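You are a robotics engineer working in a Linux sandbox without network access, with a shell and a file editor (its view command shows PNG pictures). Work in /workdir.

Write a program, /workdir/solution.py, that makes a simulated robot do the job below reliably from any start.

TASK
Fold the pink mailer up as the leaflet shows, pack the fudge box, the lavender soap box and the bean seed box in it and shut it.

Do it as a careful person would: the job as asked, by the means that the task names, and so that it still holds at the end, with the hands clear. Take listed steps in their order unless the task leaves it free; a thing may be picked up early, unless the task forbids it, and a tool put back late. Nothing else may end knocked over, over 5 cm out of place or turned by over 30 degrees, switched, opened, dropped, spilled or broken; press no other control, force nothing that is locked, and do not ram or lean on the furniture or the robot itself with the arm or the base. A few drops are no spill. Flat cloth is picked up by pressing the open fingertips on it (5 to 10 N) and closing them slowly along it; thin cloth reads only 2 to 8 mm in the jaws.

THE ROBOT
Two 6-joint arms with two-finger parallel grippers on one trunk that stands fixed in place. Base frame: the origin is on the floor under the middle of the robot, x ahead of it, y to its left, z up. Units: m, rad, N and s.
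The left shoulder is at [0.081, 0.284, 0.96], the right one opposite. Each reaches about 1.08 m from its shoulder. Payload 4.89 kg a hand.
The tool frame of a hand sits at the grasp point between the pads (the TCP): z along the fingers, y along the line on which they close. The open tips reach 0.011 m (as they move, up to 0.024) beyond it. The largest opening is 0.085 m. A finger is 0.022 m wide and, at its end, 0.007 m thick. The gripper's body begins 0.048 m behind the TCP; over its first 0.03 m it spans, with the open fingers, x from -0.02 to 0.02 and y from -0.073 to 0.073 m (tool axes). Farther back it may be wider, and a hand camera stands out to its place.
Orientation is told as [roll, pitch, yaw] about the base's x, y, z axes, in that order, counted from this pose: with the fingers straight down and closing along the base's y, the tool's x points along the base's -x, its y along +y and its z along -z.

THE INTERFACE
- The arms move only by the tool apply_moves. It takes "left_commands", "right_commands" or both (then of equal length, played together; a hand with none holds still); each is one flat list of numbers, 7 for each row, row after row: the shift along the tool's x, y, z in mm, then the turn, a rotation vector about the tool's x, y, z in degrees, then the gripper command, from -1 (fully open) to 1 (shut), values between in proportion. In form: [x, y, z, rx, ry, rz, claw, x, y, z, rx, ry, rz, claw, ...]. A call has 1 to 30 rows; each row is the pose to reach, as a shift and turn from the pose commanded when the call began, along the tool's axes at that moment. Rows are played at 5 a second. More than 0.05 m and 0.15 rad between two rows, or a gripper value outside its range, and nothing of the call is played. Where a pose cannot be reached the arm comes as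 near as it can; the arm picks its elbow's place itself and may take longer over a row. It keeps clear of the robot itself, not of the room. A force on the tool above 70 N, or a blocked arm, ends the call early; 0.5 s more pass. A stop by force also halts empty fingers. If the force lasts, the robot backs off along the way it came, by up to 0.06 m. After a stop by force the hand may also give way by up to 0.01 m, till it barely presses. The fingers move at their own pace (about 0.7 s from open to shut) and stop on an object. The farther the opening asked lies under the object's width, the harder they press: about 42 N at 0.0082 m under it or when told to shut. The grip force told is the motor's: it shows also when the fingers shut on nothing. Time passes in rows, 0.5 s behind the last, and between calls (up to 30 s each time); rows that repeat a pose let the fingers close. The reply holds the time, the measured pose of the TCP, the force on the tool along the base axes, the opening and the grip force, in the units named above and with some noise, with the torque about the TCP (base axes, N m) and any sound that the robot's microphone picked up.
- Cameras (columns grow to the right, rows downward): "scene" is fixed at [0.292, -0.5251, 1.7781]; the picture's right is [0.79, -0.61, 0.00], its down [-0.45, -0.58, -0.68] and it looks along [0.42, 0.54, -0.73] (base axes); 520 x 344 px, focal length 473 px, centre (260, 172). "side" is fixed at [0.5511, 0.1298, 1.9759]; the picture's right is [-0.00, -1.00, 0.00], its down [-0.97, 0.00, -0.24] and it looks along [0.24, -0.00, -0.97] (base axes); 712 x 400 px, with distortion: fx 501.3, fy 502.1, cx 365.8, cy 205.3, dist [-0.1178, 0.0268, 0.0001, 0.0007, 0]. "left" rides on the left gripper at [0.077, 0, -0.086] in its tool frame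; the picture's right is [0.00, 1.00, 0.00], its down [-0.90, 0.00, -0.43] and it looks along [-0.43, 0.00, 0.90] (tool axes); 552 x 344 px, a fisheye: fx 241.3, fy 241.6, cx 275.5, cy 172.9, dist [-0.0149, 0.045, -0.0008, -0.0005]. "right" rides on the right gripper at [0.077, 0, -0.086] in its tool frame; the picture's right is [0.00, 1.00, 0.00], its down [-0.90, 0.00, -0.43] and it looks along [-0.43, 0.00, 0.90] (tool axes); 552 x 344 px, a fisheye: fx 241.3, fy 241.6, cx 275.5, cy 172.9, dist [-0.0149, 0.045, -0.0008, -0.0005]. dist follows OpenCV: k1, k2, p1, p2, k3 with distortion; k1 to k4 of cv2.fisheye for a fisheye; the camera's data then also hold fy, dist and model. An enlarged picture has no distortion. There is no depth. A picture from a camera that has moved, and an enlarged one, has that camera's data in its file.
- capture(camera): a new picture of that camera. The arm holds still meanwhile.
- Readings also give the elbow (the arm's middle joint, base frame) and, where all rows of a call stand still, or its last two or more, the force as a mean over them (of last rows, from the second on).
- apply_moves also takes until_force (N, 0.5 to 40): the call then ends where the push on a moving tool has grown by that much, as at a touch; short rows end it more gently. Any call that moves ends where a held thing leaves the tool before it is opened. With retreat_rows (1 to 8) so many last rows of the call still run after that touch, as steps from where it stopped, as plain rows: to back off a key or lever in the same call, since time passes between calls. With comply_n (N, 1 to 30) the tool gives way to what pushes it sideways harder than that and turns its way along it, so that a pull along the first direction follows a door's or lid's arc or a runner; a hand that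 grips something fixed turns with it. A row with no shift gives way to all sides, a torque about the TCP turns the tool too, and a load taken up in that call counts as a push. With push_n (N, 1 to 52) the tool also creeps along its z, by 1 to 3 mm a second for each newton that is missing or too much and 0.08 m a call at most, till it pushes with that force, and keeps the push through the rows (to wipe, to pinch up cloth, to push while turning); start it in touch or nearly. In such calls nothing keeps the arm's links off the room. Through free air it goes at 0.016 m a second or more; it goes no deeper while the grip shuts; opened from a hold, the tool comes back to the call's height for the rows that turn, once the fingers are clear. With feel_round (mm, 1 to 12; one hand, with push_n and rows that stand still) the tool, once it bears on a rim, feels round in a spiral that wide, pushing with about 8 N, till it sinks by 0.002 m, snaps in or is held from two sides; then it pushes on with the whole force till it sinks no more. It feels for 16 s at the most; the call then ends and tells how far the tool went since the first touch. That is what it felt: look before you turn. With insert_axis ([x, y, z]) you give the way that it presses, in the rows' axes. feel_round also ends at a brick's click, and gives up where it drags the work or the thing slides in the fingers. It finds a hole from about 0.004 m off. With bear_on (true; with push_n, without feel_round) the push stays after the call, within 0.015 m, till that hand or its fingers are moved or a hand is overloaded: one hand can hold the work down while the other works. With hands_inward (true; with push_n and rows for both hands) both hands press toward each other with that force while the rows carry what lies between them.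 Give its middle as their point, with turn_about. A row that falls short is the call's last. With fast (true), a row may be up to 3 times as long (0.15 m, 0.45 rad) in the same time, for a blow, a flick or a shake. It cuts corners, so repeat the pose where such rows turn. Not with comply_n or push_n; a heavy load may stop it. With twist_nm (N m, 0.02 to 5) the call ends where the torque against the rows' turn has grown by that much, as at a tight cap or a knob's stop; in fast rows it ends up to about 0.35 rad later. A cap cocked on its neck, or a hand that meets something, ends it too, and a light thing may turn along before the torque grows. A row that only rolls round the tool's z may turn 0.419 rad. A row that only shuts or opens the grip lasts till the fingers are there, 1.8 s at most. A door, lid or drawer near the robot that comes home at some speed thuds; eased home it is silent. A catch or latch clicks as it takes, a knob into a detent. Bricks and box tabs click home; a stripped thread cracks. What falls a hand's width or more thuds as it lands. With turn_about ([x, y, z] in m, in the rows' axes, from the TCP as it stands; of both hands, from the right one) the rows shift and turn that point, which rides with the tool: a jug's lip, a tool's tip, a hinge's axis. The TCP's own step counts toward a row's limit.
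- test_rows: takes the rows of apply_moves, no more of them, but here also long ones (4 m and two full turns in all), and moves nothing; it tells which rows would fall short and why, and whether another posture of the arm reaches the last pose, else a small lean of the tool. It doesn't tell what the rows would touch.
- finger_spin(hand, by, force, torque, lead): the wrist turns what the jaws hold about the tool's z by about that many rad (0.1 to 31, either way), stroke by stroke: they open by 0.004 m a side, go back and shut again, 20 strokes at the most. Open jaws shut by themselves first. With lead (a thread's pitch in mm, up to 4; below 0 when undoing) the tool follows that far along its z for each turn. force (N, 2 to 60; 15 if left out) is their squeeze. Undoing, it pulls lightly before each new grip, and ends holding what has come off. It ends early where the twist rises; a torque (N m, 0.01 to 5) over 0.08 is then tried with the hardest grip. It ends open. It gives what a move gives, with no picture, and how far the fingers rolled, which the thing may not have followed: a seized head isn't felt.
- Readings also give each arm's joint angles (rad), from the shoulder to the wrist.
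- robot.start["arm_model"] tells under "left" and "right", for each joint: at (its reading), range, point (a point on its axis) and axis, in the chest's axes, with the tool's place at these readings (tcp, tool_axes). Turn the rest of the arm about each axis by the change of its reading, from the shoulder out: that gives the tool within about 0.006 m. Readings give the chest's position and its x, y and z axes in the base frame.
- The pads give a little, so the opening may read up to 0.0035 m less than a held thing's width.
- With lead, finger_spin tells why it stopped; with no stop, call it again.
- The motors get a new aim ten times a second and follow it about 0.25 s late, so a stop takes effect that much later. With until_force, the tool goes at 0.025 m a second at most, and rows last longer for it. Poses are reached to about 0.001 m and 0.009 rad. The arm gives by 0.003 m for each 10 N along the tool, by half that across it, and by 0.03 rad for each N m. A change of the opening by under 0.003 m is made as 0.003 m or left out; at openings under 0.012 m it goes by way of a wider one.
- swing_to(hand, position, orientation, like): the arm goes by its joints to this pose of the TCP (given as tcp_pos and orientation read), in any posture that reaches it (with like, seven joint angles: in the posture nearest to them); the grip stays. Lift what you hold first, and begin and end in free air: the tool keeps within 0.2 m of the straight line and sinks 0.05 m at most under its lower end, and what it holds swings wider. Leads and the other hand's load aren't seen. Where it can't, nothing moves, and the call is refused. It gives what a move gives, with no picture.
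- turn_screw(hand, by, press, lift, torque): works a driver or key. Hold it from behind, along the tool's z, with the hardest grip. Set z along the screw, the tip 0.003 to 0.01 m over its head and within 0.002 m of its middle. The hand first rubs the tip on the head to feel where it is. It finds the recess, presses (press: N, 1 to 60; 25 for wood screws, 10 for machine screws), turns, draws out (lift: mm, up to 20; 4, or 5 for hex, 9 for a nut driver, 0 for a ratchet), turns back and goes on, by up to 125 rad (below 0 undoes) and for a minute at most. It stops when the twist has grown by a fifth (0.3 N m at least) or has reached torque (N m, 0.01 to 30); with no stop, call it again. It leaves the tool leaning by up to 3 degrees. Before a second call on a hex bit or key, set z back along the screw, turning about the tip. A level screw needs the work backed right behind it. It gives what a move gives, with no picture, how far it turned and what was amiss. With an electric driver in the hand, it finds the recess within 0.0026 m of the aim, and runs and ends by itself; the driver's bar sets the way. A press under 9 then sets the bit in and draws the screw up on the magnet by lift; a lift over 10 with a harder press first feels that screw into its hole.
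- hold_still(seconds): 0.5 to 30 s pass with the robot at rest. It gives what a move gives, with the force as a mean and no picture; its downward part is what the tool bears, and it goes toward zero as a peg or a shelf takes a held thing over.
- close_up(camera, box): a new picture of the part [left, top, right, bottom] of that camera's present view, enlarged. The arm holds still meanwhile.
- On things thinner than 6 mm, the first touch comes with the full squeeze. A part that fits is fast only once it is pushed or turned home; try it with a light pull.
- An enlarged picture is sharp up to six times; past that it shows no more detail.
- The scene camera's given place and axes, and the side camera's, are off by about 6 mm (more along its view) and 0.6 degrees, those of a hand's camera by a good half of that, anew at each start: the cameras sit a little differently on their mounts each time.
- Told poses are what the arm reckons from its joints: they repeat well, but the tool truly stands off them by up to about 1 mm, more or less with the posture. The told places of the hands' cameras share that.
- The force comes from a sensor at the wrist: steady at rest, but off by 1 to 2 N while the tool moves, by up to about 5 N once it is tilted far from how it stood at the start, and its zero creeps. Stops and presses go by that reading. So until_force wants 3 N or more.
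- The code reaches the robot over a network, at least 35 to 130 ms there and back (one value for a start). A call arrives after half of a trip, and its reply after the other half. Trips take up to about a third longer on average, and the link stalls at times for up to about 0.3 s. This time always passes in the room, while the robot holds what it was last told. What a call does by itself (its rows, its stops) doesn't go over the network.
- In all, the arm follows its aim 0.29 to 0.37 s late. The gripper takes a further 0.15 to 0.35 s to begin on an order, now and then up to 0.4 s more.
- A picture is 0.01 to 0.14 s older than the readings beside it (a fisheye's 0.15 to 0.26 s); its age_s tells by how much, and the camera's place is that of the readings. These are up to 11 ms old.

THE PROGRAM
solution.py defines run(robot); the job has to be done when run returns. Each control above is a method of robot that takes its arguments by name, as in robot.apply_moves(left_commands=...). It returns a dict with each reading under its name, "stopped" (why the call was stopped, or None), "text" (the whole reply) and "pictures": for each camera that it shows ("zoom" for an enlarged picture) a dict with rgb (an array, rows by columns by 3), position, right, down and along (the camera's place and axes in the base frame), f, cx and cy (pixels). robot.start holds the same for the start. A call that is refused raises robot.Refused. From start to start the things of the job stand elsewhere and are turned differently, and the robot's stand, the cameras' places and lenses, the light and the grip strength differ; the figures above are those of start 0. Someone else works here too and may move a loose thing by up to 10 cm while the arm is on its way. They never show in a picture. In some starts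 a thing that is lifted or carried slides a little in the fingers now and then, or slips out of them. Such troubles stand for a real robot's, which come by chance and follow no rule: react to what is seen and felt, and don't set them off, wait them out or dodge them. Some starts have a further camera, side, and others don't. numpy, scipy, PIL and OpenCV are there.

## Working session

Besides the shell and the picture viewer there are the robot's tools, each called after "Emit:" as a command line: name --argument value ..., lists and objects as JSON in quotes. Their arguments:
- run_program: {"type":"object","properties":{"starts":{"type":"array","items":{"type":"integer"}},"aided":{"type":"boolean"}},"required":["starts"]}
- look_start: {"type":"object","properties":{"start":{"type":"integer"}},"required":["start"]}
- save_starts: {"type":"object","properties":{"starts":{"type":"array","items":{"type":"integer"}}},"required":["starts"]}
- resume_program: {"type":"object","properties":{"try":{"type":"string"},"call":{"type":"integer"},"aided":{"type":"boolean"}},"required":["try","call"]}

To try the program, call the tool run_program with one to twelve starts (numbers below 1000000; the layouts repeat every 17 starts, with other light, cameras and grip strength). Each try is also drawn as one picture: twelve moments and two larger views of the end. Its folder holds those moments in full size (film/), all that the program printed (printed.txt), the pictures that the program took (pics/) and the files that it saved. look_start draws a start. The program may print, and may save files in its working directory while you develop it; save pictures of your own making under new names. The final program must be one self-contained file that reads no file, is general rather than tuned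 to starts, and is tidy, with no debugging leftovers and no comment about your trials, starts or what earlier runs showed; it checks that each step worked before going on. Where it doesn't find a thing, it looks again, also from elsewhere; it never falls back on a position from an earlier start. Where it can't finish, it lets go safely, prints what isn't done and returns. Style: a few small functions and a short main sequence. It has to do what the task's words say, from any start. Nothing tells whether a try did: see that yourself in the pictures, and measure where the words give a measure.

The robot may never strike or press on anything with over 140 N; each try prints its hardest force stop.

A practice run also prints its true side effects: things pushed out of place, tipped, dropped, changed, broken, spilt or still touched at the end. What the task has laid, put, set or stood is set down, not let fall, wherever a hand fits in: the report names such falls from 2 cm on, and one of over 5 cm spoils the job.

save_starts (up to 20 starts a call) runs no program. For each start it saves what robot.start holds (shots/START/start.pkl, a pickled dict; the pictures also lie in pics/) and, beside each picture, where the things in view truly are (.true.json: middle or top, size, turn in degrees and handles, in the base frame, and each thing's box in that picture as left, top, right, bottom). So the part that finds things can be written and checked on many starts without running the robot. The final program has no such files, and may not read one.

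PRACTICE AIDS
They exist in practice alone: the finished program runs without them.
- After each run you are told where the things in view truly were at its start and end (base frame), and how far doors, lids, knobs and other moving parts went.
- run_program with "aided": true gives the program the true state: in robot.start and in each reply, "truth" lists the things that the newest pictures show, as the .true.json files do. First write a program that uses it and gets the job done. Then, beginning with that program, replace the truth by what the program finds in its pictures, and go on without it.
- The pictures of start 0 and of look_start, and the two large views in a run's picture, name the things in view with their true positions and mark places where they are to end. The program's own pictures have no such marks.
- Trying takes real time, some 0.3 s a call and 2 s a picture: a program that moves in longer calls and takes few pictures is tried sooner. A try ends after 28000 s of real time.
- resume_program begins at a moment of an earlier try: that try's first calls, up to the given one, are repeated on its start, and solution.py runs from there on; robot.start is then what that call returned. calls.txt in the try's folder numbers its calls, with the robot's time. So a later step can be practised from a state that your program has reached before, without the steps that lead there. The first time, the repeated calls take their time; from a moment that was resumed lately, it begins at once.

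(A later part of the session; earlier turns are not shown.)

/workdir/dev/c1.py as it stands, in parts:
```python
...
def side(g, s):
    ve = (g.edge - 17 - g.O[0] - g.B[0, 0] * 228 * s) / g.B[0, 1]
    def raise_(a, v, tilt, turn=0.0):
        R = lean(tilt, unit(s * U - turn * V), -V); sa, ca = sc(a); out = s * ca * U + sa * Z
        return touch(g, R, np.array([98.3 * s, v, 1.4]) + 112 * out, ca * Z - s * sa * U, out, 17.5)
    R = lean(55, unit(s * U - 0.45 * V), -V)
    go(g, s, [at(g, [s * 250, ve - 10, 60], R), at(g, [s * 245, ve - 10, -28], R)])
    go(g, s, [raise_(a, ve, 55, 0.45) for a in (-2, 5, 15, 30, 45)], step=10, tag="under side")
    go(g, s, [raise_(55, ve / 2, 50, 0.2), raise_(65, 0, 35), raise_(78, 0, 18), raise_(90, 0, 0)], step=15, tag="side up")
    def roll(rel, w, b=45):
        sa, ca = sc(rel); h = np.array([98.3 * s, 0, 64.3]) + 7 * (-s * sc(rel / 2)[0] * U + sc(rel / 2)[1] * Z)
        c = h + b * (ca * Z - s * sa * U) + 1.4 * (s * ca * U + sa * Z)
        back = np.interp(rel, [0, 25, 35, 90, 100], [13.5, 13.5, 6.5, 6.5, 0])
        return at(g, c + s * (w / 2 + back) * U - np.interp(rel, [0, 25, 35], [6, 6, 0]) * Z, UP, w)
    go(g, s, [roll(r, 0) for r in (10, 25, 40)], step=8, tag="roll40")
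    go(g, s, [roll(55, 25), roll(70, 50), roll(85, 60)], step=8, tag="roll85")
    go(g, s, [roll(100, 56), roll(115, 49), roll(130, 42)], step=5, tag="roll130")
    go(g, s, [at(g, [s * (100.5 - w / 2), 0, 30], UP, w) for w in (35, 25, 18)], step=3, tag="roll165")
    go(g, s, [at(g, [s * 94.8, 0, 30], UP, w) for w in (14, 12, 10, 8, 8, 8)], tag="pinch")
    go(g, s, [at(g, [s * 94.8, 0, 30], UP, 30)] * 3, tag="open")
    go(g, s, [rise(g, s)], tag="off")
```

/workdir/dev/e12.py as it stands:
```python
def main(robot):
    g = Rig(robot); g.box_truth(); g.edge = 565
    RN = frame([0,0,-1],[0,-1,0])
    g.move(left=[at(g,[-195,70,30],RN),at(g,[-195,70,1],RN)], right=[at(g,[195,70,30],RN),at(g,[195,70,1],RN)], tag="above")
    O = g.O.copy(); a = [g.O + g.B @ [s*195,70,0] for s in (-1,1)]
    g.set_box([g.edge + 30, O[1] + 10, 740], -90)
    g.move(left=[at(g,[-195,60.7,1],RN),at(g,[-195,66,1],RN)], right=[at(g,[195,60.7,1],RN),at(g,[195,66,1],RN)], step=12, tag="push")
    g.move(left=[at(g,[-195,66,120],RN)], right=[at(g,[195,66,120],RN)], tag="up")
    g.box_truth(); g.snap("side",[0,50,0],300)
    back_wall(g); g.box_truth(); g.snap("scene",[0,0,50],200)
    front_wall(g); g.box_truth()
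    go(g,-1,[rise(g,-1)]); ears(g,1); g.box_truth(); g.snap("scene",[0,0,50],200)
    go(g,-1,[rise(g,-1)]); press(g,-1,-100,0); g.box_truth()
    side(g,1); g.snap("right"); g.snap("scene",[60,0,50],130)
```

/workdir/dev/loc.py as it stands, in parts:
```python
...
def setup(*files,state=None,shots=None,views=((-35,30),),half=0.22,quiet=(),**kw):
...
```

```bash
cd /workdir/dev; sed -i 's/R = lean(55, unit(s \* U - 0.45 \* V), -V)/R = lean(47, unit(s * U - 0.45 * V), -V)/; s/raise_(a, ve, 55, 0.45)/raise_(a, ve, 47, 0.45)/; s/raise_(55, ve \/ 2, 50, 0.2)/raise_(55, ve \/ 2, 45, 0.2)/' c1.py
python3 - <<'E' | cut -c1-270 | head -2
import sys; sys.path.insert(0,'/workdir/dev')
from loc import *
ns,S,g=setup('c1.py',state='pre_side',shots='xx')
ns['side'](g,1)
E
./mk lib0.py c1.py e12.py
```

```text
under side t=104 rF[ 0.6 -0.  -1.4] box[-0.   0.3  1.4] y-89.4 t0 FW=77 BW=75 RFE=78 RBE=74 ROW=37 RWT=6 RIW=5 | base~Lpad:16 LouterW~Lpad:17 Rbackbox~table:34 Rbacking~RinnerW:3
side up t=107 rF[ 1.4 -0.2 -0.3] box[-0.   0.5  1.4] y-89.3 t0 FW=76 BW=73 RFE=87 RBE=86 ROW=82 RWT=6 RIW=5 | base~Lpad:16 Rbacking~RinnerW:2 LouterW~Lpad:16 Rback ear~RouterW:0
```

Emit:
run_program --starts '[10]' --aided true

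```text
start 10: the program ran to its end; ended at 142 s after 48 calls; force stops 0; side effects: gift mailer is still touched; gift mailer left side is still touched; picture: runs/016_start10/film.png
truly, at the start (base frame, m): pink mailer middle [0.731, 0.028, 0.741], turned -87.0 degrees; fudge box middle [0.695, 0.374, 0.749], turned 166.0 degrees; pink mailer inside top [0.735, 0.028, 0.743], turned -87.0 degrees; lavender soap box middle [0.653, -0.233, 0.749], turned 126.0 degrees; bean seed box middle [0.785, -0.421, 0.749], turned -78.0 degrees; pink mailer left inner wall middle [0.721, 0.227, 0.741], turned to 0.0 degrees (shut 90.0, open 0.0); pink mailer left front ear middle [0.641, 0.142, 0.741], turned to -0.0 degrees (shut 90.0, open 0.0); pink mailer left wall top middle [0.722, 0.192, 0.741], turned to 0.0 degrees (shut 90.0, open 0.0); pink mailer left outer wall middle [0.724, 0.158, 0.741], turned to -0.0 degrees (shut 90.0, open 0.0); pink mailer left back ear middle [0.809, 0.151, 0.741], turned to 0.0 degrees (shut 90.0, open 0.0); pink mailer front wall middle [0.646, 0.023, 0.741], turned to 0.0 degrees (shut 90.0, open 0.0); pink mailer right inner wall middle [0.742, -0.171, 0.741], turned to 0.0 degrees (shut 90.0, open 0.0); pink mailer right front ear middle [0.654, -0.095, 0.741], turned to -0.0 degrees (shut 90.0, open 0.0); pink mailer right wall top middle [0.74, -0.137, 0.741], turned to 0.0 degrees (shut 90.0, open 0.0); pink mailer right outer wall middle [0.738, -0.102, 0.741], turned to -0.0 degrees (shut 90.0, open 0.0); pink mailer back wall middle [0.817, 0.032, 0.741], turned to -0.0 degrees (shut 90.0, open 0.0)
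truly, at the end (base frame, m): pink mailer middle [0.599, 0.031, 0.741], turned -90.0 degrees; fudge box middle [0.695, 0.374, 0.749], turned 166.0 degrees; pink mailer inside top [0.603, 0.031, 0.743], turned -90.0 degrees; lavender soap box middle [0.648, -0.236, 0.749], turned 136.0 degrees; bean seed box middle [0.785, -0.421, 0.749], turned -78.0 degrees; pink mailer left outer wall middle [0.599, 0.161, 0.741], turned to -0.0 degrees (shut 90.0, open 0.0); pink mailer left wall top middle [0.599, 0.196, 0.741], turned to 0.6 degrees (shut 90.0, open 0.0); pink mailer left back ear middle [0.662, 0.15, 0.77], turned to 0.0 degrees (shut 90.0, open 0.0); pink mailer left front ear middle [0.515, 0.15, 0.741], turned to 0.0 degrees (shut 90.0, open 0.0); pink mailer left inner wall middle [0.599, 0.23, 0.742], turned to 0.0 degrees (shut 90.0, open 0.0); pink mailer back wall middle [0.663, 0.031, 0.772], turned to 72.5 degrees (shut 90.0, open 0.0); pink mailer front wall middle [0.514, 0.031, 0.741], turned to -0.9 degrees (shut 90.0, open 0.0); pink mailer left lid wing middle [0.687, 0.141, 0.852], turned to 0.0 degrees (shut 90.0, open 0.0); pink mailer lid middle [0.687, 0.031, 0.852], turned to 1.1 degrees (shut 90.0, open 0.0); pink mailer right lid wing middle [0.687, -0.079, 0.852], turned to 0.0 degrees (shut 90.0, open 0.0); pink mailer right back ear middle [0.662, -0.088, 0.77], turned to 0.0 degrees (shut 90.0, open 0.0)
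truly, parts that move: pink mailer left inner wall turns from 90 (shut) to 0 (open) degrees: 0 at the start, 0 to 0 on the way, 0 at the end; pink mailer left front ear turns from 90 (shut) to 0 (open) degrees: -0 at the start, -0 to -0 on the way, 0 at the end; pink mailer left wall top turns from 90 (shut) to 0 (open) degrees: 0 at the start, -0.1 to 0.6 on the way, 0.6 at the end; pink mailer left outer wall turns from 90 (shut) to 0 (open) degrees: -0 at the start, -0 to 0.1 on the way, -0 at the end; pink mailer left back ear turns from 90 (shut) to 0 (open) degrees: 0 at the start, 0 to 0 on the way, 0 at the end; pink mailer front wall turns from 90 (shut) to 0 (open) degrees: 0 at the start, -1 to 0 on the way, -0.9 at the end; pink mailer right inner wall turns from 90 (shut) to 0 (open) degrees: 0 at the start, 0 to 0 on the way, 0 at the end; pink mailer right front ear turns from 90 (shut) to 0 (open) degrees: -0 at the start, -0 to -0 on the way, 0 at the end
```

```bash
cd /workdir; dev/last 230; python3 dev/mont - 3 1
```

```text
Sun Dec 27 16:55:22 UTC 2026
runs/016_start10
#1 above t=3/3 | l [-195.1   70.4    1. ] e[-0.2  0.3 -0.2] F[-0.3 -0.2  0.4] | r [194.3  70.2   1.4] e[-0.6  0.2  0.2] F[-0.2  0.2  0.2] | box[0. 0. 1.] yaw-87.0 tilt0 
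#2 push t=7/12 | l [-195.7   66.3    1.3] e[-0.7  0.3  0.1] F[ 0.4 -0.1 -0.3] | r [194.3  66.1   1.6] e[-0.7  0.   0.4] F[ 0.6 -0.1 -0.4] | box[6. 3. 2.] yaw-90.0 tilt0 
#3 up t=8/14 | l [-195.2   65.7  119.9] e[-0.2 -0.4 -0.3] F[ 0.3 -0.3  0. ] | r [194.5  66.1 120.3] e[-0.5  0.   0.1] F[ 0.1 -0.  -0.6] | box[6. 3. 2.] yaw-90.0 tilt0 
#5 ready t=12/22 | l [ -0.2 -83.4  14.8] e[-0.2 -0.   0.2] F[-2.3 -0.6 -2.3] op85.1 | r [149.8 250.5  12.5] e[-0.4  0.6  0.3] F[-0.8 -0.8  0.9] | box[0. 0. 2.] yaw-90.0 tilt0 
#6 seesaw t=14/25 | l [ -0.1 -83.1  -9.4] e[-0.2  0.2  0. ] F[-2.  -0.4 -1.1] op85.1 | box[-0. -1.  7.] yaw-90.0 tilt11 FW=-1
#7 under t=16/28 | r [ 61.3 249.8  12.7] e[-0.9 -0.2  0.5] F[-0.2 -0.2  0.4] | box[-0. -1.  7.] yaw-90.0 tilt11 FW=-1
#8  t=18/33 | l [-0.1  8.3 27.3] e[-0.1 -0.3 -0.3] F[-2.5 -0.6 -2.9] op85.1 | box[-0. -1.  6.] yaw-90.0 tilt9 FW=-1
#9 hold t=20/37 | l [-0.2  9.8  5.6] e[-0.2  0.9 12.6] F[-4.3  1.8 28.5] op85.5 | box[-0. -1.  1.] yaw-90.0 tilt0 FW=-1 BW=8 L=6
#10 bw95 t=25/48 | r [ 62.   49.6 197.3] e[-0.2 -0.4  0.3] F[-0.9  0.7  0.3] | box[-0. -1.  1.] yaw-90.0 tilt0 BW=89 FW=-1 TF=3 L=9
#11 bw135 t=28/56 | r [ 62.  -73.9 150.2] e[-0.2 -0.5  0.3] F[-0.2  0.7  0.9] | box[-0. -1.  1.] yaw-90.0 tilt0 BW=128 L=7 FW=-1 TF=2
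#12 hold t=43/82 | l [-0.   9.6  5.5] e[-0.   0.7 12.5] F[-3.5  1.2 28.3] op85.5 | r [ 62.1 -74.1 150.2] e[-0.1 -0.7  0.3] F[0.  0.2 1.4] | box[-0. -1.  1.] yaw-90.0 tilt0 BW=128 L=7 FW=-1 TF=2
#13 bw back t=48/90 | r [229.3 150.1 200.1] e[-0.9  0.1 -0.1] F[-1.3 -0.3  0.4] | box[-0. -1.  1.] yaw-90.0 tilt0 BW=73 FW=-1 L=1
#14 free t=49/92 | l [  0.1 -43.5 122.1] e[-0.  -0.1 -0.5] F[-1.8 -0.7 -2.8] op85.1 | box[-0. -1.  1.] yaw-90.0 tilt0 FW=-1 L=1 BW=73 TF=2
#16  t=54/99 | l [ -0.3  20.  107.1] e[-0.3  0.  -0.1] F[-0.  -0.5 -0.3] op85.1 | r [ 102.2 -167.7   62.2] e[102.3 -17.2  87.5] F[ 0.6 -2.4 -0.6] | box[0. 0. 1.] yaw-90.0 tilt0 L=1 TF=2 BW=73 FW=-1
#17  t=56/101 | l [ 0.1 22.1 -2.2] e[0.1 0.1 0.6] F[ 0.2 -0.3  0.3] op85.1 | box[0. 0. 1.] yaw-90.0 tilt0 BW=73 FW=-1 L=1
#18 press t=57/104 | l [  0.1  22.6 -10. ] e[ 0.1  0.5 12.8] F[-4.5 -8.2 29.7] op85.5 | box[0. 0. 1.] yaw-90.0 tilt0 BW=73 FW=-1 L=1
#19 fw130 t=63/116 | r [102.2 -43.1 118. ] e[102.3 -16.8  84.2] F[ 1.2 -2.9 -0.2] | box[0. 0. 1.] yaw-90.0 tilt0 BW=73 FW=-1 L=1
#20 hold t=79/143 | l [  0.9  23.3 -10.2] e[ 0.9  1.2 12.6] F[-2.6 -5.8 29.2] op85.5 | r [102.2 -43.  118. ] e[102.3 -16.7  84.2] F[ 1.  -2.9 -0.4] | box[0. 1. 1.] yaw-90.0 tilt0 BW=73 FW=-1 L=1
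#21 fw back t=82/149 | r [ 246.6 -182.5  165. ] e[ 96.7 -12.   85.3] F[ 0.5 -2.4 -1.2] | box[0. 1. 1.] yaw-90.0 tilt0 BW=73 FW=-1 L=1
#22  t=83/152 | l [-0.  20.7 76.9] e[ 0.  -0.3 -0.3] F[ 0.2 -0.1  0.1] op85.1 | box[-0. -1.  1.] yaw-90.0 tilt0 L=1 BW=73 TF=1 FW=-1
#23  t=85/154 | l [-45.1   0.   -2.9] e[-0.1  0.  -0.1] F[ 0.4 -0.   0.8] op85.1 | box[-0. -1.  1.] yaw-90.0 tilt0 BW=73 FW=-1 L=1
#24 press t=86/157 | l [-44.7   0.1 -10.1] e[ 0.3 -0.  12.7] F[-4.  -8.6 29.8] op85.5 | box[-0. -1.  1.] yaw-90.0 tilt0 BW=73 FW=-1 L=1
#25  t=91/164 | r [218.6  74.  103.9] e[ 96.7 -13.6  79.9] F[-1.  -0.3  0.6] | box[0. 0. 1.] yaw-90.0 tilt0 BW=73 FW=-1 L=1
#26 ear 1 1 t=95/172 | r [168.7  17.6 119.7] e[ 97.3 -13.7  81.8] F[ 0.1 -1.9 -0.2] | box[ 1. -0.  1.] yaw-90.0 tilt0 BW=73 FW=-1 L=1
#27 hold t=97/176 | l [-44.3   0.8 -10.1] e[ 0.7  0.7 12.7] F[-3.  -6.5 29.4] op85.5 | r [168.8  17.6 119.6] e[ 97.4 -13.7  81.7] F[ 0.2 -1.7 -0.2] | box[ 1. -0.  1.] yaw-90.0 tilt0 BW=73 FW=-1 L=1
#28 ear back t=100/182 | r [287.7 -12.9 171.5] e[ 97.5 -12.6  81.4] F[-1.3 -0.5  0.5] | box[ 1. -0.  1.] yaw-90.0 tilt0 BW=73 FW=-1 L=1
#29  t=102/186 | r [ 219.6 -102.4  107.2] e[ 97.7 -14.1  83.2] F[-0.8  0.1  0.4] | box[ 1. -0.  1.] yaw-90.0 tilt0 BW=73 FW=-1 L=1
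#30 ear 1 -1 t=106/194 | r [169.4 -45.5 119.9] e[ 97.9 -13.5  81.9] F[ 0.2 -0.  -0.2] | box[ 1. -0.  1.] yaw-90.0 tilt0 BW=73 FW=-1 L=1
#31 hold t=109/199 | l [-44.1   1.4 -10.1] e[ 0.9  1.2 12.7] F[-2.2 -5.1 28.7] op85.5 | r [169.5 -45.6 120. ] e[ 98.  -13.6  82. ] F[ 0.2 -0.  -0.3] | box[1. 1. 1.] yaw-90.0 tilt0 BW=73 FW=-1 L=1
#32 ear back t=111/204 | r [287.6 -12.7 171.7] e[ 97.4 -12.4  81.6] F[-0.9 -0.6  0.2] | box[1. 1. 1.] yaw-90.0 tilt0 BW=73 FW=-1 L=1
#34  t=113/206 | l [-45.7  -1.3  76.5] e[ 0.3 -0.3 -0.7] F[-0.  -0.3 -0.2] op85.1 | box[-0. -1.  1.] yaw-90.0 tilt0 L=1 BW=73 FW=-1 TF=1
#35  t=114/209 | l [-100.3    0.2   -3. ] e[-0.3  0.2 -0.2] F[-0.4 -0.1  0.7] op85.1 | box[-0. -1.  1.] yaw-90.0 tilt0 BW=73 FW=-1 L=1 TF=1
#36 press t=116/212 | l [-99.8   0.1 -10.2] e[ 0.2 -0.  12.6] F[-3.4 -8.9 31.1] op85.5 | box[-0. -1.  1.] yaw-90.0 tilt0 BW=73 FW=-1 L=1
#37  t=118/216 | r [343.  -75.5  54.4] e[ 97.9 -15.   82.3] F[-0.4 -0.5  0.6] | box[0. 0. 1.] yaw-90.0 tilt0 BW=73 FW=-1 L=1
#38 under side t=124/228 | r [286.5 -63.7 152.4] e[ 98.3 -13.2  82.5] F[-0.  -1.  -0.5] | box[0. 1. 1.] yaw-90.0 tilt0 BW=73 FW=-1 L=1
#39 side up t=127/234 | r [210.6 -12.1 195.5] e[ 97.5 -11.6  81.9] F[ 0.3  0.1 -0.5] | box[0. 1. 1.] yaw-90.0 tilt0 BW=73 FW=-1 L=1
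#40 roll40 t=129/238 | r [172.5 -12.3 187.7] e[ 97.9 -11.8  81.2] F[ 0.1  0.4 -0.7] | box[0. 1. 1.] yaw-90.0 tilt0 BW=73 FW=-1 L=1
#41 roll85 t=131/242 | r [183.7 -13.4 150.5] e[ 98.4 -12.9  80.6] F[0.  0.1 0.2] op60.3 | box[0. 1. 1.] yaw-90.0 tilt0 LWT=1 BW=73 FW=-1 L=1
#42 roll130 t=134/247 | r [175.4 -13.6 119. ] e[ 97.8 -13.2  81.2] F[-0.  -0.5  0. ] op42.5 | box[0. 1. 1.] yaw-90.0 tilt0 LWT=1 BW=73 FW=-1
#43 roll165 t=136/251 | r [188.9 -13.7 112. ] e[ 97.4 -13.2  81.6] F[-0.5  0.  -0.1] op18.1 | box[0. 1. 1.] yaw-90.0 tilt0 LWT=1 BW=73 FW=-1
#44 pinch t=138/254 | r [193.  -14.2 111.6] e[ 98.2 -13.7  81.1] F[ 0.   0.1 -0.8] op8.1 | box[0. 1. 1.] yaw-90.0 tilt0 LWT=1 BW=72 FW=-1
#45 open t=140/258 | r [192.5 -13.9 111. ] e[ 97.7 -13.4  81.3] F[-0.2  0.3 -0.4] op30.0 | box[0. 1. 1.] yaw-90.0 tilt0 LWT=1 BW=72 FW=-1
#46 off t=142/260 | r [192.2 -12.1 210.9] e[ 97.4 -11.7  81.2] F[-0.  -0.4 -0.6] op30.3 | box[0. 1. 1.] yaw-90.0 tilt0 LWT=1 BW=72 FW=-1 L=1
005_zoom.png 021_zoom.png 046_zoom.png 064_right.png 065_zoom.png (796, 2136, 3)
```

View /workdir/my/m.png

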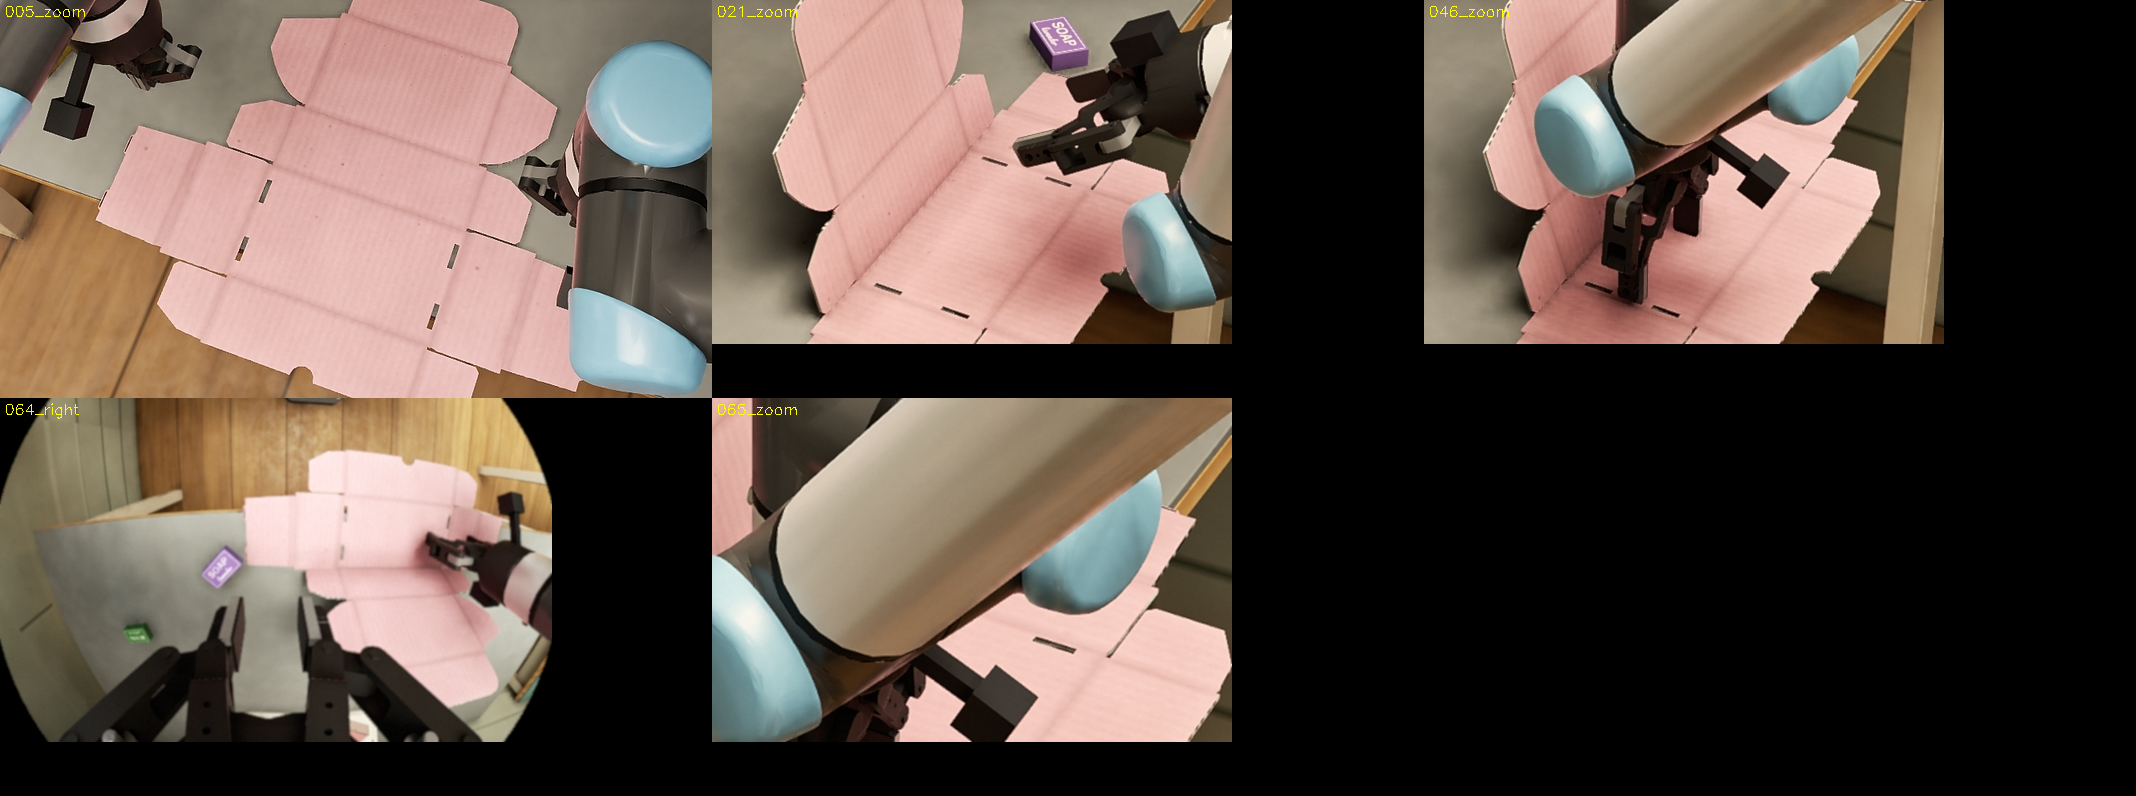

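```bash
cd /workdir; sed -n 20,26p runs/016_start10/calls.txt | cut -c1-700; ls runs/016_start10 runs/016_start10/pics | head -30; head -c 600 runs/016_start10/printed.txt
```

```text
20 78.8 s hold_still
21 81.8 s apply_moves
22 83.2 s apply_moves
23 84.8 s apply_moves
24 86.3 s apply_moves
25 90.7 s apply_moves
26 94.8 s apply_moves
runs/016_start10:
calls.txt
film
film.png
log.txt
pics
printed.txt
solution.py

runs/016_start10/pics:
000_left.json
000_left.png
000_right.json
000_right.png
000_scene.json
000_scene.png
000_side.json
000_side.png
005_zoom.json
005_zoom.png
021_zoom.json
021_zoom.png
046_zoom.json
046_zoom.png
064_right.json
064_right.png
065_zoom.json
065_zoom.png
```

```bash
cd /workdir; ls; ls dev runs; cat dev/lib0.py; cat dev/c1.py; cat dev/e12.py
```

```text
__pycache__
dev
my
pics
runs
shots
solution.py
start0
dev:
c1.py
cam.py
e1.py
e10.py
e11.py
e12.py
e2.py
e3.py
e4.py
e5.py
e6.py
e7.py
e8.py
e9.py
last
lib0.py
loc.py
mk
mont
sim.py

runs:
002_start0
003_start10
004_start10
005_start10
006_start10
007_start10
008_start10
009_start10
010_start10
011_start10
012_start10
013_start10
014_start10
015_start10
016_start10
import json, re, time
import numpy as np
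from scipy.spatial.transform import Rotation as Rot, Slerp
np.set_printoptions(precision=1, suppress=True, linewidth=200)
LOG = open('log.txt','w')
def print(*a):
    LOG.write(' '.join(map(str,a))+'\n'); LOG.flush()
T0 = time.time()
DOWN = np.diag([-1.0, 1.0, -1.0])
TIP = 24.0

def unit(v):
    v = np.asarray(v, float); return v / np.linalg.norm(v)
def rotm(axis, deg):
    return Rot.from_rotvec(unit(axis) * np.radians(deg)).as_matrix()
def frame(z, cam):
    z = unit(z); x = np.asarray(cam, float); x = unit(x - z * (x @ z))
    return np.column_stack([x, np.cross(z, x), z])

class Rig:
    """poses in mm, base frame"""
    def __init__(s, robot):
        s.robot = robot; s.last = robot.start; s.cmd = {}; s.grip = {}; s.n = 0
        for h in ("left", "right"):
            s.cmd[h] = s.meas(h); s.grip[h] = float(np.clip(1 - 2 * s.last[h + "_opening"] / 0.085, -1, 1))
        s.pics = dict(robot.start.get('pictures') or {}); s.O = np.zeros(3); s.B = np.eye(3)
    def meas(s, h):
        return np.array(s.last[h + "_tcp_pos"]) * 1000, Rot.from_euler("xyz", s.last[h + "_orientation"]).as_matrix() @ DOWN
    def set_box(s, xyz, yaw):
        s.O = np.array(xyz, float); s.B = rotm([0, 0, 1], yaw)
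    def box_truth(s):
        m = [t for t in s.last["truth"] if t["name"] == "pink mailer"][0]
        s.set_box([m["centre"][0] * 1000, m["centre"][1] * 1000, 740], m["yaw"])
    def W(s, p, R, tip=TIP):
        R = s.B @ R
        return s.O + s.B @ np.asarray(p, float) - R[:, 2] * tip, R
    def L(s, pose, tip=TIP):
        p, R = pose
        return s.B.T @ (p + R[:, 2] * tip - s.O), s.B.T @ R
    def rows(s, h, way, step, turn):
        p, R = s.cmd[h]; g = s.grip[h]; out = []
        for w in way:
            p2, R2 = w[0], w[1]; g2 = w[2] if len(w) > 2 else g
            rv = Rot.from_matrix(R.T @ R2).as_rotvec()
            n = max(1, int(np.ceil(max(np.linalg.norm(p2 - p) / step, np.degrees(np.linalg.norm(rv)) / turn) - 1e-6)))
            for k in range(1, n + 1):
                out.append((p + (p2 - p) * k / n, R @ Rot.from_rotvec(rv * k / n).as_matrix(), g + (g2 - g) * k / n))
            p, R, g = p2, R2, g2
        return out
    def move(s, left=None, right=None, step=40, turn=8, tag="", **kw):
        plan = {h: s.rows(h, w, step, turn) for h, w in (("left", left), ("right", right)) if w}
        n = max(map(len, plan.values()))
        for h in plan: plan[h] += [plan[h][-1]] * (n - len(plan[h]))
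        for i in range(0, n, 30):
            args = {}
            for h, rows in plan.items():
                p0, R0 = s.cmd[h]; flat = []
                for p, R, g in rows[i:i + 30]:
                    flat += [*(R0.T @ (p - p0)), *np.degrees(Rot.from_matrix(R0.T @ R).as_rotvec()), g]
                args[h + "_commands"] = [float(x) for x in flat]
            before = dict(s.cmd)
            s.last = s.robot.apply_moves(**args, **kw); s.n += 1
            for h, rows in plan.items():
                p, R, g = rows[i:i + 30][-1]; s.cmd[h] = (p, R); s.grip[h] = g
            if s.last["stopped"]:
                m = re.search(r"row (\d+)", s.last["stopped"])
                for h, rows in plan.items():
                    pm, Rm = s.meas(h)
                    if m and "row's line" in s.last["stopped"]:
                        k = int(m.group(1)); pts = [before[h]] + rows[i:i + 30]
                        a, b = pts[k - 1][0], pts[k][0]; d = b - a
                        t = (pm - a) @ d / max(d @ d, 1e-9)
                        s.cmd[h] = (a + t * d, pts[k][1])
                    else: s.cmd[h] = (pm, Rm)
            elif "push_n" in kw:
                for h in plan: s.cmd[h] = s.meas(h)
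            if s.last["stopped"]: break
        s.log(tag, list(plan))
        return s.last
    def log(s, tag, hands=("left", "right")):
        r = s.last; t = f"#{s.n} {tag} t={r['time']:.0f}/{time.time()-T0:.0f}"
        for h in hands:
            p, R = s.L(s.meas(h)); e = s.B.T @ (s.meas(h)[0] - s.cmd[h][0])
            t += f" | {h[0]} {p} e{e} F{s.B.T @ np.array(r[h + '_contact_force'])}" + (f" op{r[h + '_opening'] * 1000:.1f}" if r[h + '_opening'] > 0.0003 else "")
        if r["stopped"]: t += " STOP " + str(r["stopped"])[11:80]
        snd = [l for l in r["text"].split("\n") if re.search("sound|click|thud|heard|crack", l)]
        if snd: t += " SOUND " + " ".join(snd)[:120]
        if "truth" in r:
            T = r["truth"]; m = [x for x in T if x["name"] == "pink mailer"]
            t += " | "
            if m: t += f"box{s.B.T @ (np.array(m[0]['centre']) * 1000 - s.O)} yaw{m[0]['yaw']} tilt{m[0]['tilt']} "
            t += " ".join("".join(w[0] for w in x["name"].split()[2:]).upper() + f"={x['now']:.0f}" for x in T if "moves" in x and abs(x["now"]) > 0.5)
        print(t)
    def snap(s, cam, centre=None, half=150):
        if centre is None:
            r = s.robot.capture(camera=cam)
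        else:
            if cam not in s.pics: s.pics[cam] = s.robot.capture(camera=cam)["pictures"][cam]
            c = s.pics[cam]
            q = s.O + s.B @ np.array(centre, float) - c["position"] * 1000; z = q @ c["along"]
            x, y, w = q @ c["right"] / z * c["f"] + c["cx"], q @ c["down"] / z * c["f"] + c["cy"], half / z * c["f"]
            H, Wd = c["rgb"].shape[:2]
            r = s.robot.close_up(camera=cam, box=[int(max(0, x - w)), int(max(0, y - w * .6)), int(min(Wd, x + w)), int(min(H, y + w * .6))])
        s.n += 1
        if "truth" in r: s.last = {**s.last, "truth": r["truth"]}
        return r
    def hold(s, t=1, tag="hold"):
        s.last = s.robot.hold_still(seconds=t); s.n += 1; s.log(tag)
    def ang(s, name):
        for x in s.last["truth"]:
            if "moves" in x and "".join(w[0] for w in x["name"].split()[2:]).upper() == name: return x["now"]
        return float("nan")

class Stop(Exception): pass
def run(robot):
    try: main(robot)
    except Stop as e: print("STOPPED", e)
U, V, Z = np.eye(3)
EDGE = -35
def sc(a): return np.sin(np.radians(a)), np.cos(np.radians(a))
def reach(w): return -33 + np.sqrt(57.5 ** 2 - (w / 2 - 5.7) ** 2)
def HAND(s): return "right" if s > 0 else "left"
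def at(g, p, R, w=0): return (*g.W(p, R, reach(w)), 1 - 2 * w / 85)
def go(g, s, way, **kw): return g.move(**{HAND(s): way}, **kw)
def lean(deg, toward, cam):
    """the body leans by deg toward a direction"""
    s, c = sc(deg); return frame(-s * np.array(toward, float) - c * Z, cam)
UP = frame(-Z, -V)
def press(g, s, u, v, R=UP, w=85, high=90, depth=13):
    go(g, s, [at(g, [u, v, high], R, w), at(g, [u, v, 10], R, w)])
    go(g, s, [at(g, [u, v, 3 - depth], R, w)], step=6, tag="press")
def rise(g, s, dz=100):
    p, R = g.cmd[HAND(s)]; return (p + dz * Z, R)

FINGER = np.array([(x * a, y * b, -z) for z in np.arange(0, 70, 1.5) for a in (1, -1) for b in (1, -1) for x, y in
                   ([(11, 6.5), (8, np.interp(z, [0, 5.7], [6.5, 13.5]))] if z < 39 else [(19.5, 13.5), (13.5, np.interp(z, [39, 47, 88], [13.5, 29, 63]))])])
def touch(g, R, spot, normal, out, margin):
    """the shut finger against a panel at spot, pushing along normal; the panel ends margin away along out"""
    P = FINGER @ R.T
    return at(g, spot - normal * (1.4 + (P[P @ out < margin] @ normal).max()), R)

def back_wall(g):
    RH = lean(58, -V, -Z); RP = lean(50, U, Z)
    low = lambda v, z, w=85: at(g, np.array([0, v, z]) - 11 * RH[:, 0], RH, w)
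    def push(b, rho=195):
        s, c = sc(b); n = -s * V + c * Z
        return at(g, np.array([62, 54, 1.4]) + rho * (c * V + s * Z) - n * (1.4 + 11 * abs(s) + 25 * max(c, 0) + 8 * max(-c, 0)), RP)
    g.move(left=[low(-100, 120), low(-100, 12)], right=[at(g, [150, 250, 120], RP), at(g, [150, 250, 12], RP)], tag="ready")
    go(g, -1, [low(-100, -12)], step=5, tag="seesaw")
    go(g, 1, [at(g, [62, 250, 12], RP)], step=25, tag="under")
    go(g, -1, [low(-100, 10), low(-60, 25), low(-8, 25)], step=12)
    go(g, -1, [low(-8, -10)], step=6, tag="hold")
    go(g, 1, [push(b) for b in range(15, 101, 10)], step=20, tag="bw95")
    go(g, 1, [push(b) for b in (105, 115, 125, 135)], step=15, tag="bw135")
    g.hold(15)
    go(g, 1, [push(b) for b in range(125, 70, -10)] + [push(65), at(g, [230, 150, 200], RP)], tag="bw back")
    go(g, -1, [low(-8, 15), low(-60, 120)], tag="free")

def front_wall(g):
    R = lean(60, -V, -Z)
    def push(a, r=54):
        s, c = sc(a); off = 1.4 + (62.3 - r) * np.tan(np.radians(max(0, 30 - a)))
        return at(g, np.array([0, -54, 1.4]) + r * (s * Z - c * V) - off * (s * V + c * Z) + 11 * R[:, 0], R)
    g.move(left=[at(g, [-150, -60, 150], UP, 85), at(g, [0, 20, 120], UP, 85)], right=[at(g, [230, -60, 150], UP), at(g, [100, -170, 60], R), at(g, [0, -150, -25], R)])
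    press(g, -1, 0, 22)
    go(g, 1, [push(a) for a in (-8, 10, 30, 50, 70, 90, 110, 130)], step=8, tag="fw130")
    g.hold(15)
    go(g, 1, [push(a) for a in (110, 90, 70, 50)] + [at(g, [150, -170, 80], R)], step=25, tag="fw back")

def ears(g, s, wall=76):
    press(g, -s, -s * 45, 0)
    sw, cw = sc(wall)
    for t in (1, -1):
        R = lean(52, s * U, -V)
        def push(gam, d=36, r=30):
            R = lean(52, unit(s * U - V * np.interp(gam, [60, 150], [0, 0.5]) * (t > 0)), -V)
            sg, cg = sc(gam); rad = t * cw * V + sw * Z; nin = -t * sw * V + cw * Z
            e, o = s * cg * U + sg * nin, s * sg * U - cg * nin
            return at(g, np.array([94.8 * s, 54 * t, 1.4]) + r * rad + d * e + o * (1.4 + 11 * abs(cg) + 5 * abs(sg)), R)
        go(g, s, [at(g, [s * 190, t * 100, 90], R), push(-25)])
        go(g, s, [push(x) for x in range(0, 146, 20)] + [push(148)], step=10, tag=f"ear {s} {t}")
        g.hold(2)
        go(g, s, [push(x) for x in (125, 100, 75, 50)] + [at(g, [s * 190, 0, 90], R)], step=25, tag="ear back")

def side(g, s):
    ve = (g.edge - 17 - g.O[0] - g.B[0, 0] * 228 * s) / g.B[0, 1]
    def raise_(a, v, tilt, turn=0.0):
        R = lean(tilt, unit(s * U - turn * V), -V); sa, ca = sc(a); out = s * ca * U + sa * Z
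        return touch(g, R, np.array([98.3 * s, v, 1.4]) + 112 * out, ca * Z - s * sa * U, out, 17.5)
    R = lean(47, unit(s * U - 0.45 * V), -V)
    go(g, s, [at(g, [s * 250, ve - 10, 60], R), at(g, [s * 245, ve - 10, -28], R)])
    go(g, s, [raise_(a, ve, 47, 0.45) for a in (-2, 5, 15, 30, 45)], step=10, tag="under side")
    go(g, s, [raise_(55, ve / 2, 45, 0.2), raise_(65, 0, 35), raise_(78, 0, 18), raise_(90, 0, 0)], step=15, tag="side up")
    def roll(rel, w, b=45):
        sa, ca = sc(rel); h = np.array([98.3 * s, 0, 64.3]) + 7 * (-s * sc(rel / 2)[0] * U + sc(rel / 2)[1] * Z)
        c = h + b * (ca * Z - s * sa * U) + 1.4 * (s * ca * U + sa * Z)
        back = np.interp(rel, [0, 25, 35, 90, 100], [13.5, 13.5, 6.5, 6.5, 0])
        return at(g, c + s * (w / 2 + back) * U - np.interp(rel, [0, 25, 35], [6, 6, 0]) * Z, UP, w)
    go(g, s, [roll(r, 0) for r in (10, 25, 40)], step=8, tag="roll40")
    go(g, s, [roll(55, 25), roll(70, 50), roll(85, 60)], step=8, tag="roll85")
    go(g, s, [roll(100, 56), roll(115, 49), roll(130, 42)], step=5, tag="roll130")
    go(g, s, [at(g, [s * (100.5 - w / 2), 0, 30], UP, w) for w in (35, 25, 18)], step=3, tag="roll165")
    go(g, s, [at(g, [s * 94.8, 0, 30], UP, w) for w in (14, 12, 10, 8, 8, 8)], tag="pinch")
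    go(g, s, [at(g, [s * 94.8, 0, 30], UP, 30)] * 3, tag="open")
    go(g, s, [rise(g, s)], tag="off")
def main(robot):
    g = Rig(robot); g.box_truth(); g.edge = 565
    RN = frame([0,0,-1],[0,-1,0])
    g.move(left=[at(g,[-195,70,30],RN),at(g,[-195,70,1],RN)], right=[at(g,[195,70,30],RN),at(g,[195,70,1],RN)], tag="above")
    O = g.O.copy(); a = [g.O + g.B @ [s*195,70,0] for s in (-1,1)]
    g.set_box([g.edge + 30, O[1] + 10, 740], -90)
    g.move(left=[at(g,[-195,60.7,1],RN),at(g,[-195,66,1],RN)], right=[at(g,[195,60.7,1],RN),at(g,[195,66,1],RN)], step=12, tag="push")
    g.move(left=[at(g,[-195,66,120],RN)], right=[at(g,[195,66,120],RN)], tag="up")
    g.box_truth(); g.snap("side",[0,50,0],300)
    back_wall(g); g.box_truth(); g.snap("scene",[0,0,50],200)
    front_wall(g); g.box_truth()
    go(g,-1,[rise(g,-1)]); ears(g,1); g.box_truth(); g.snap("scene",[0,0,50],200)
    go(g,-1,[rise(g,-1)]); press(g,-1,-100,0); g.box_truth()
    side(g,1); g.snap("right"); g.snap("scene",[60,0,50],130)
```

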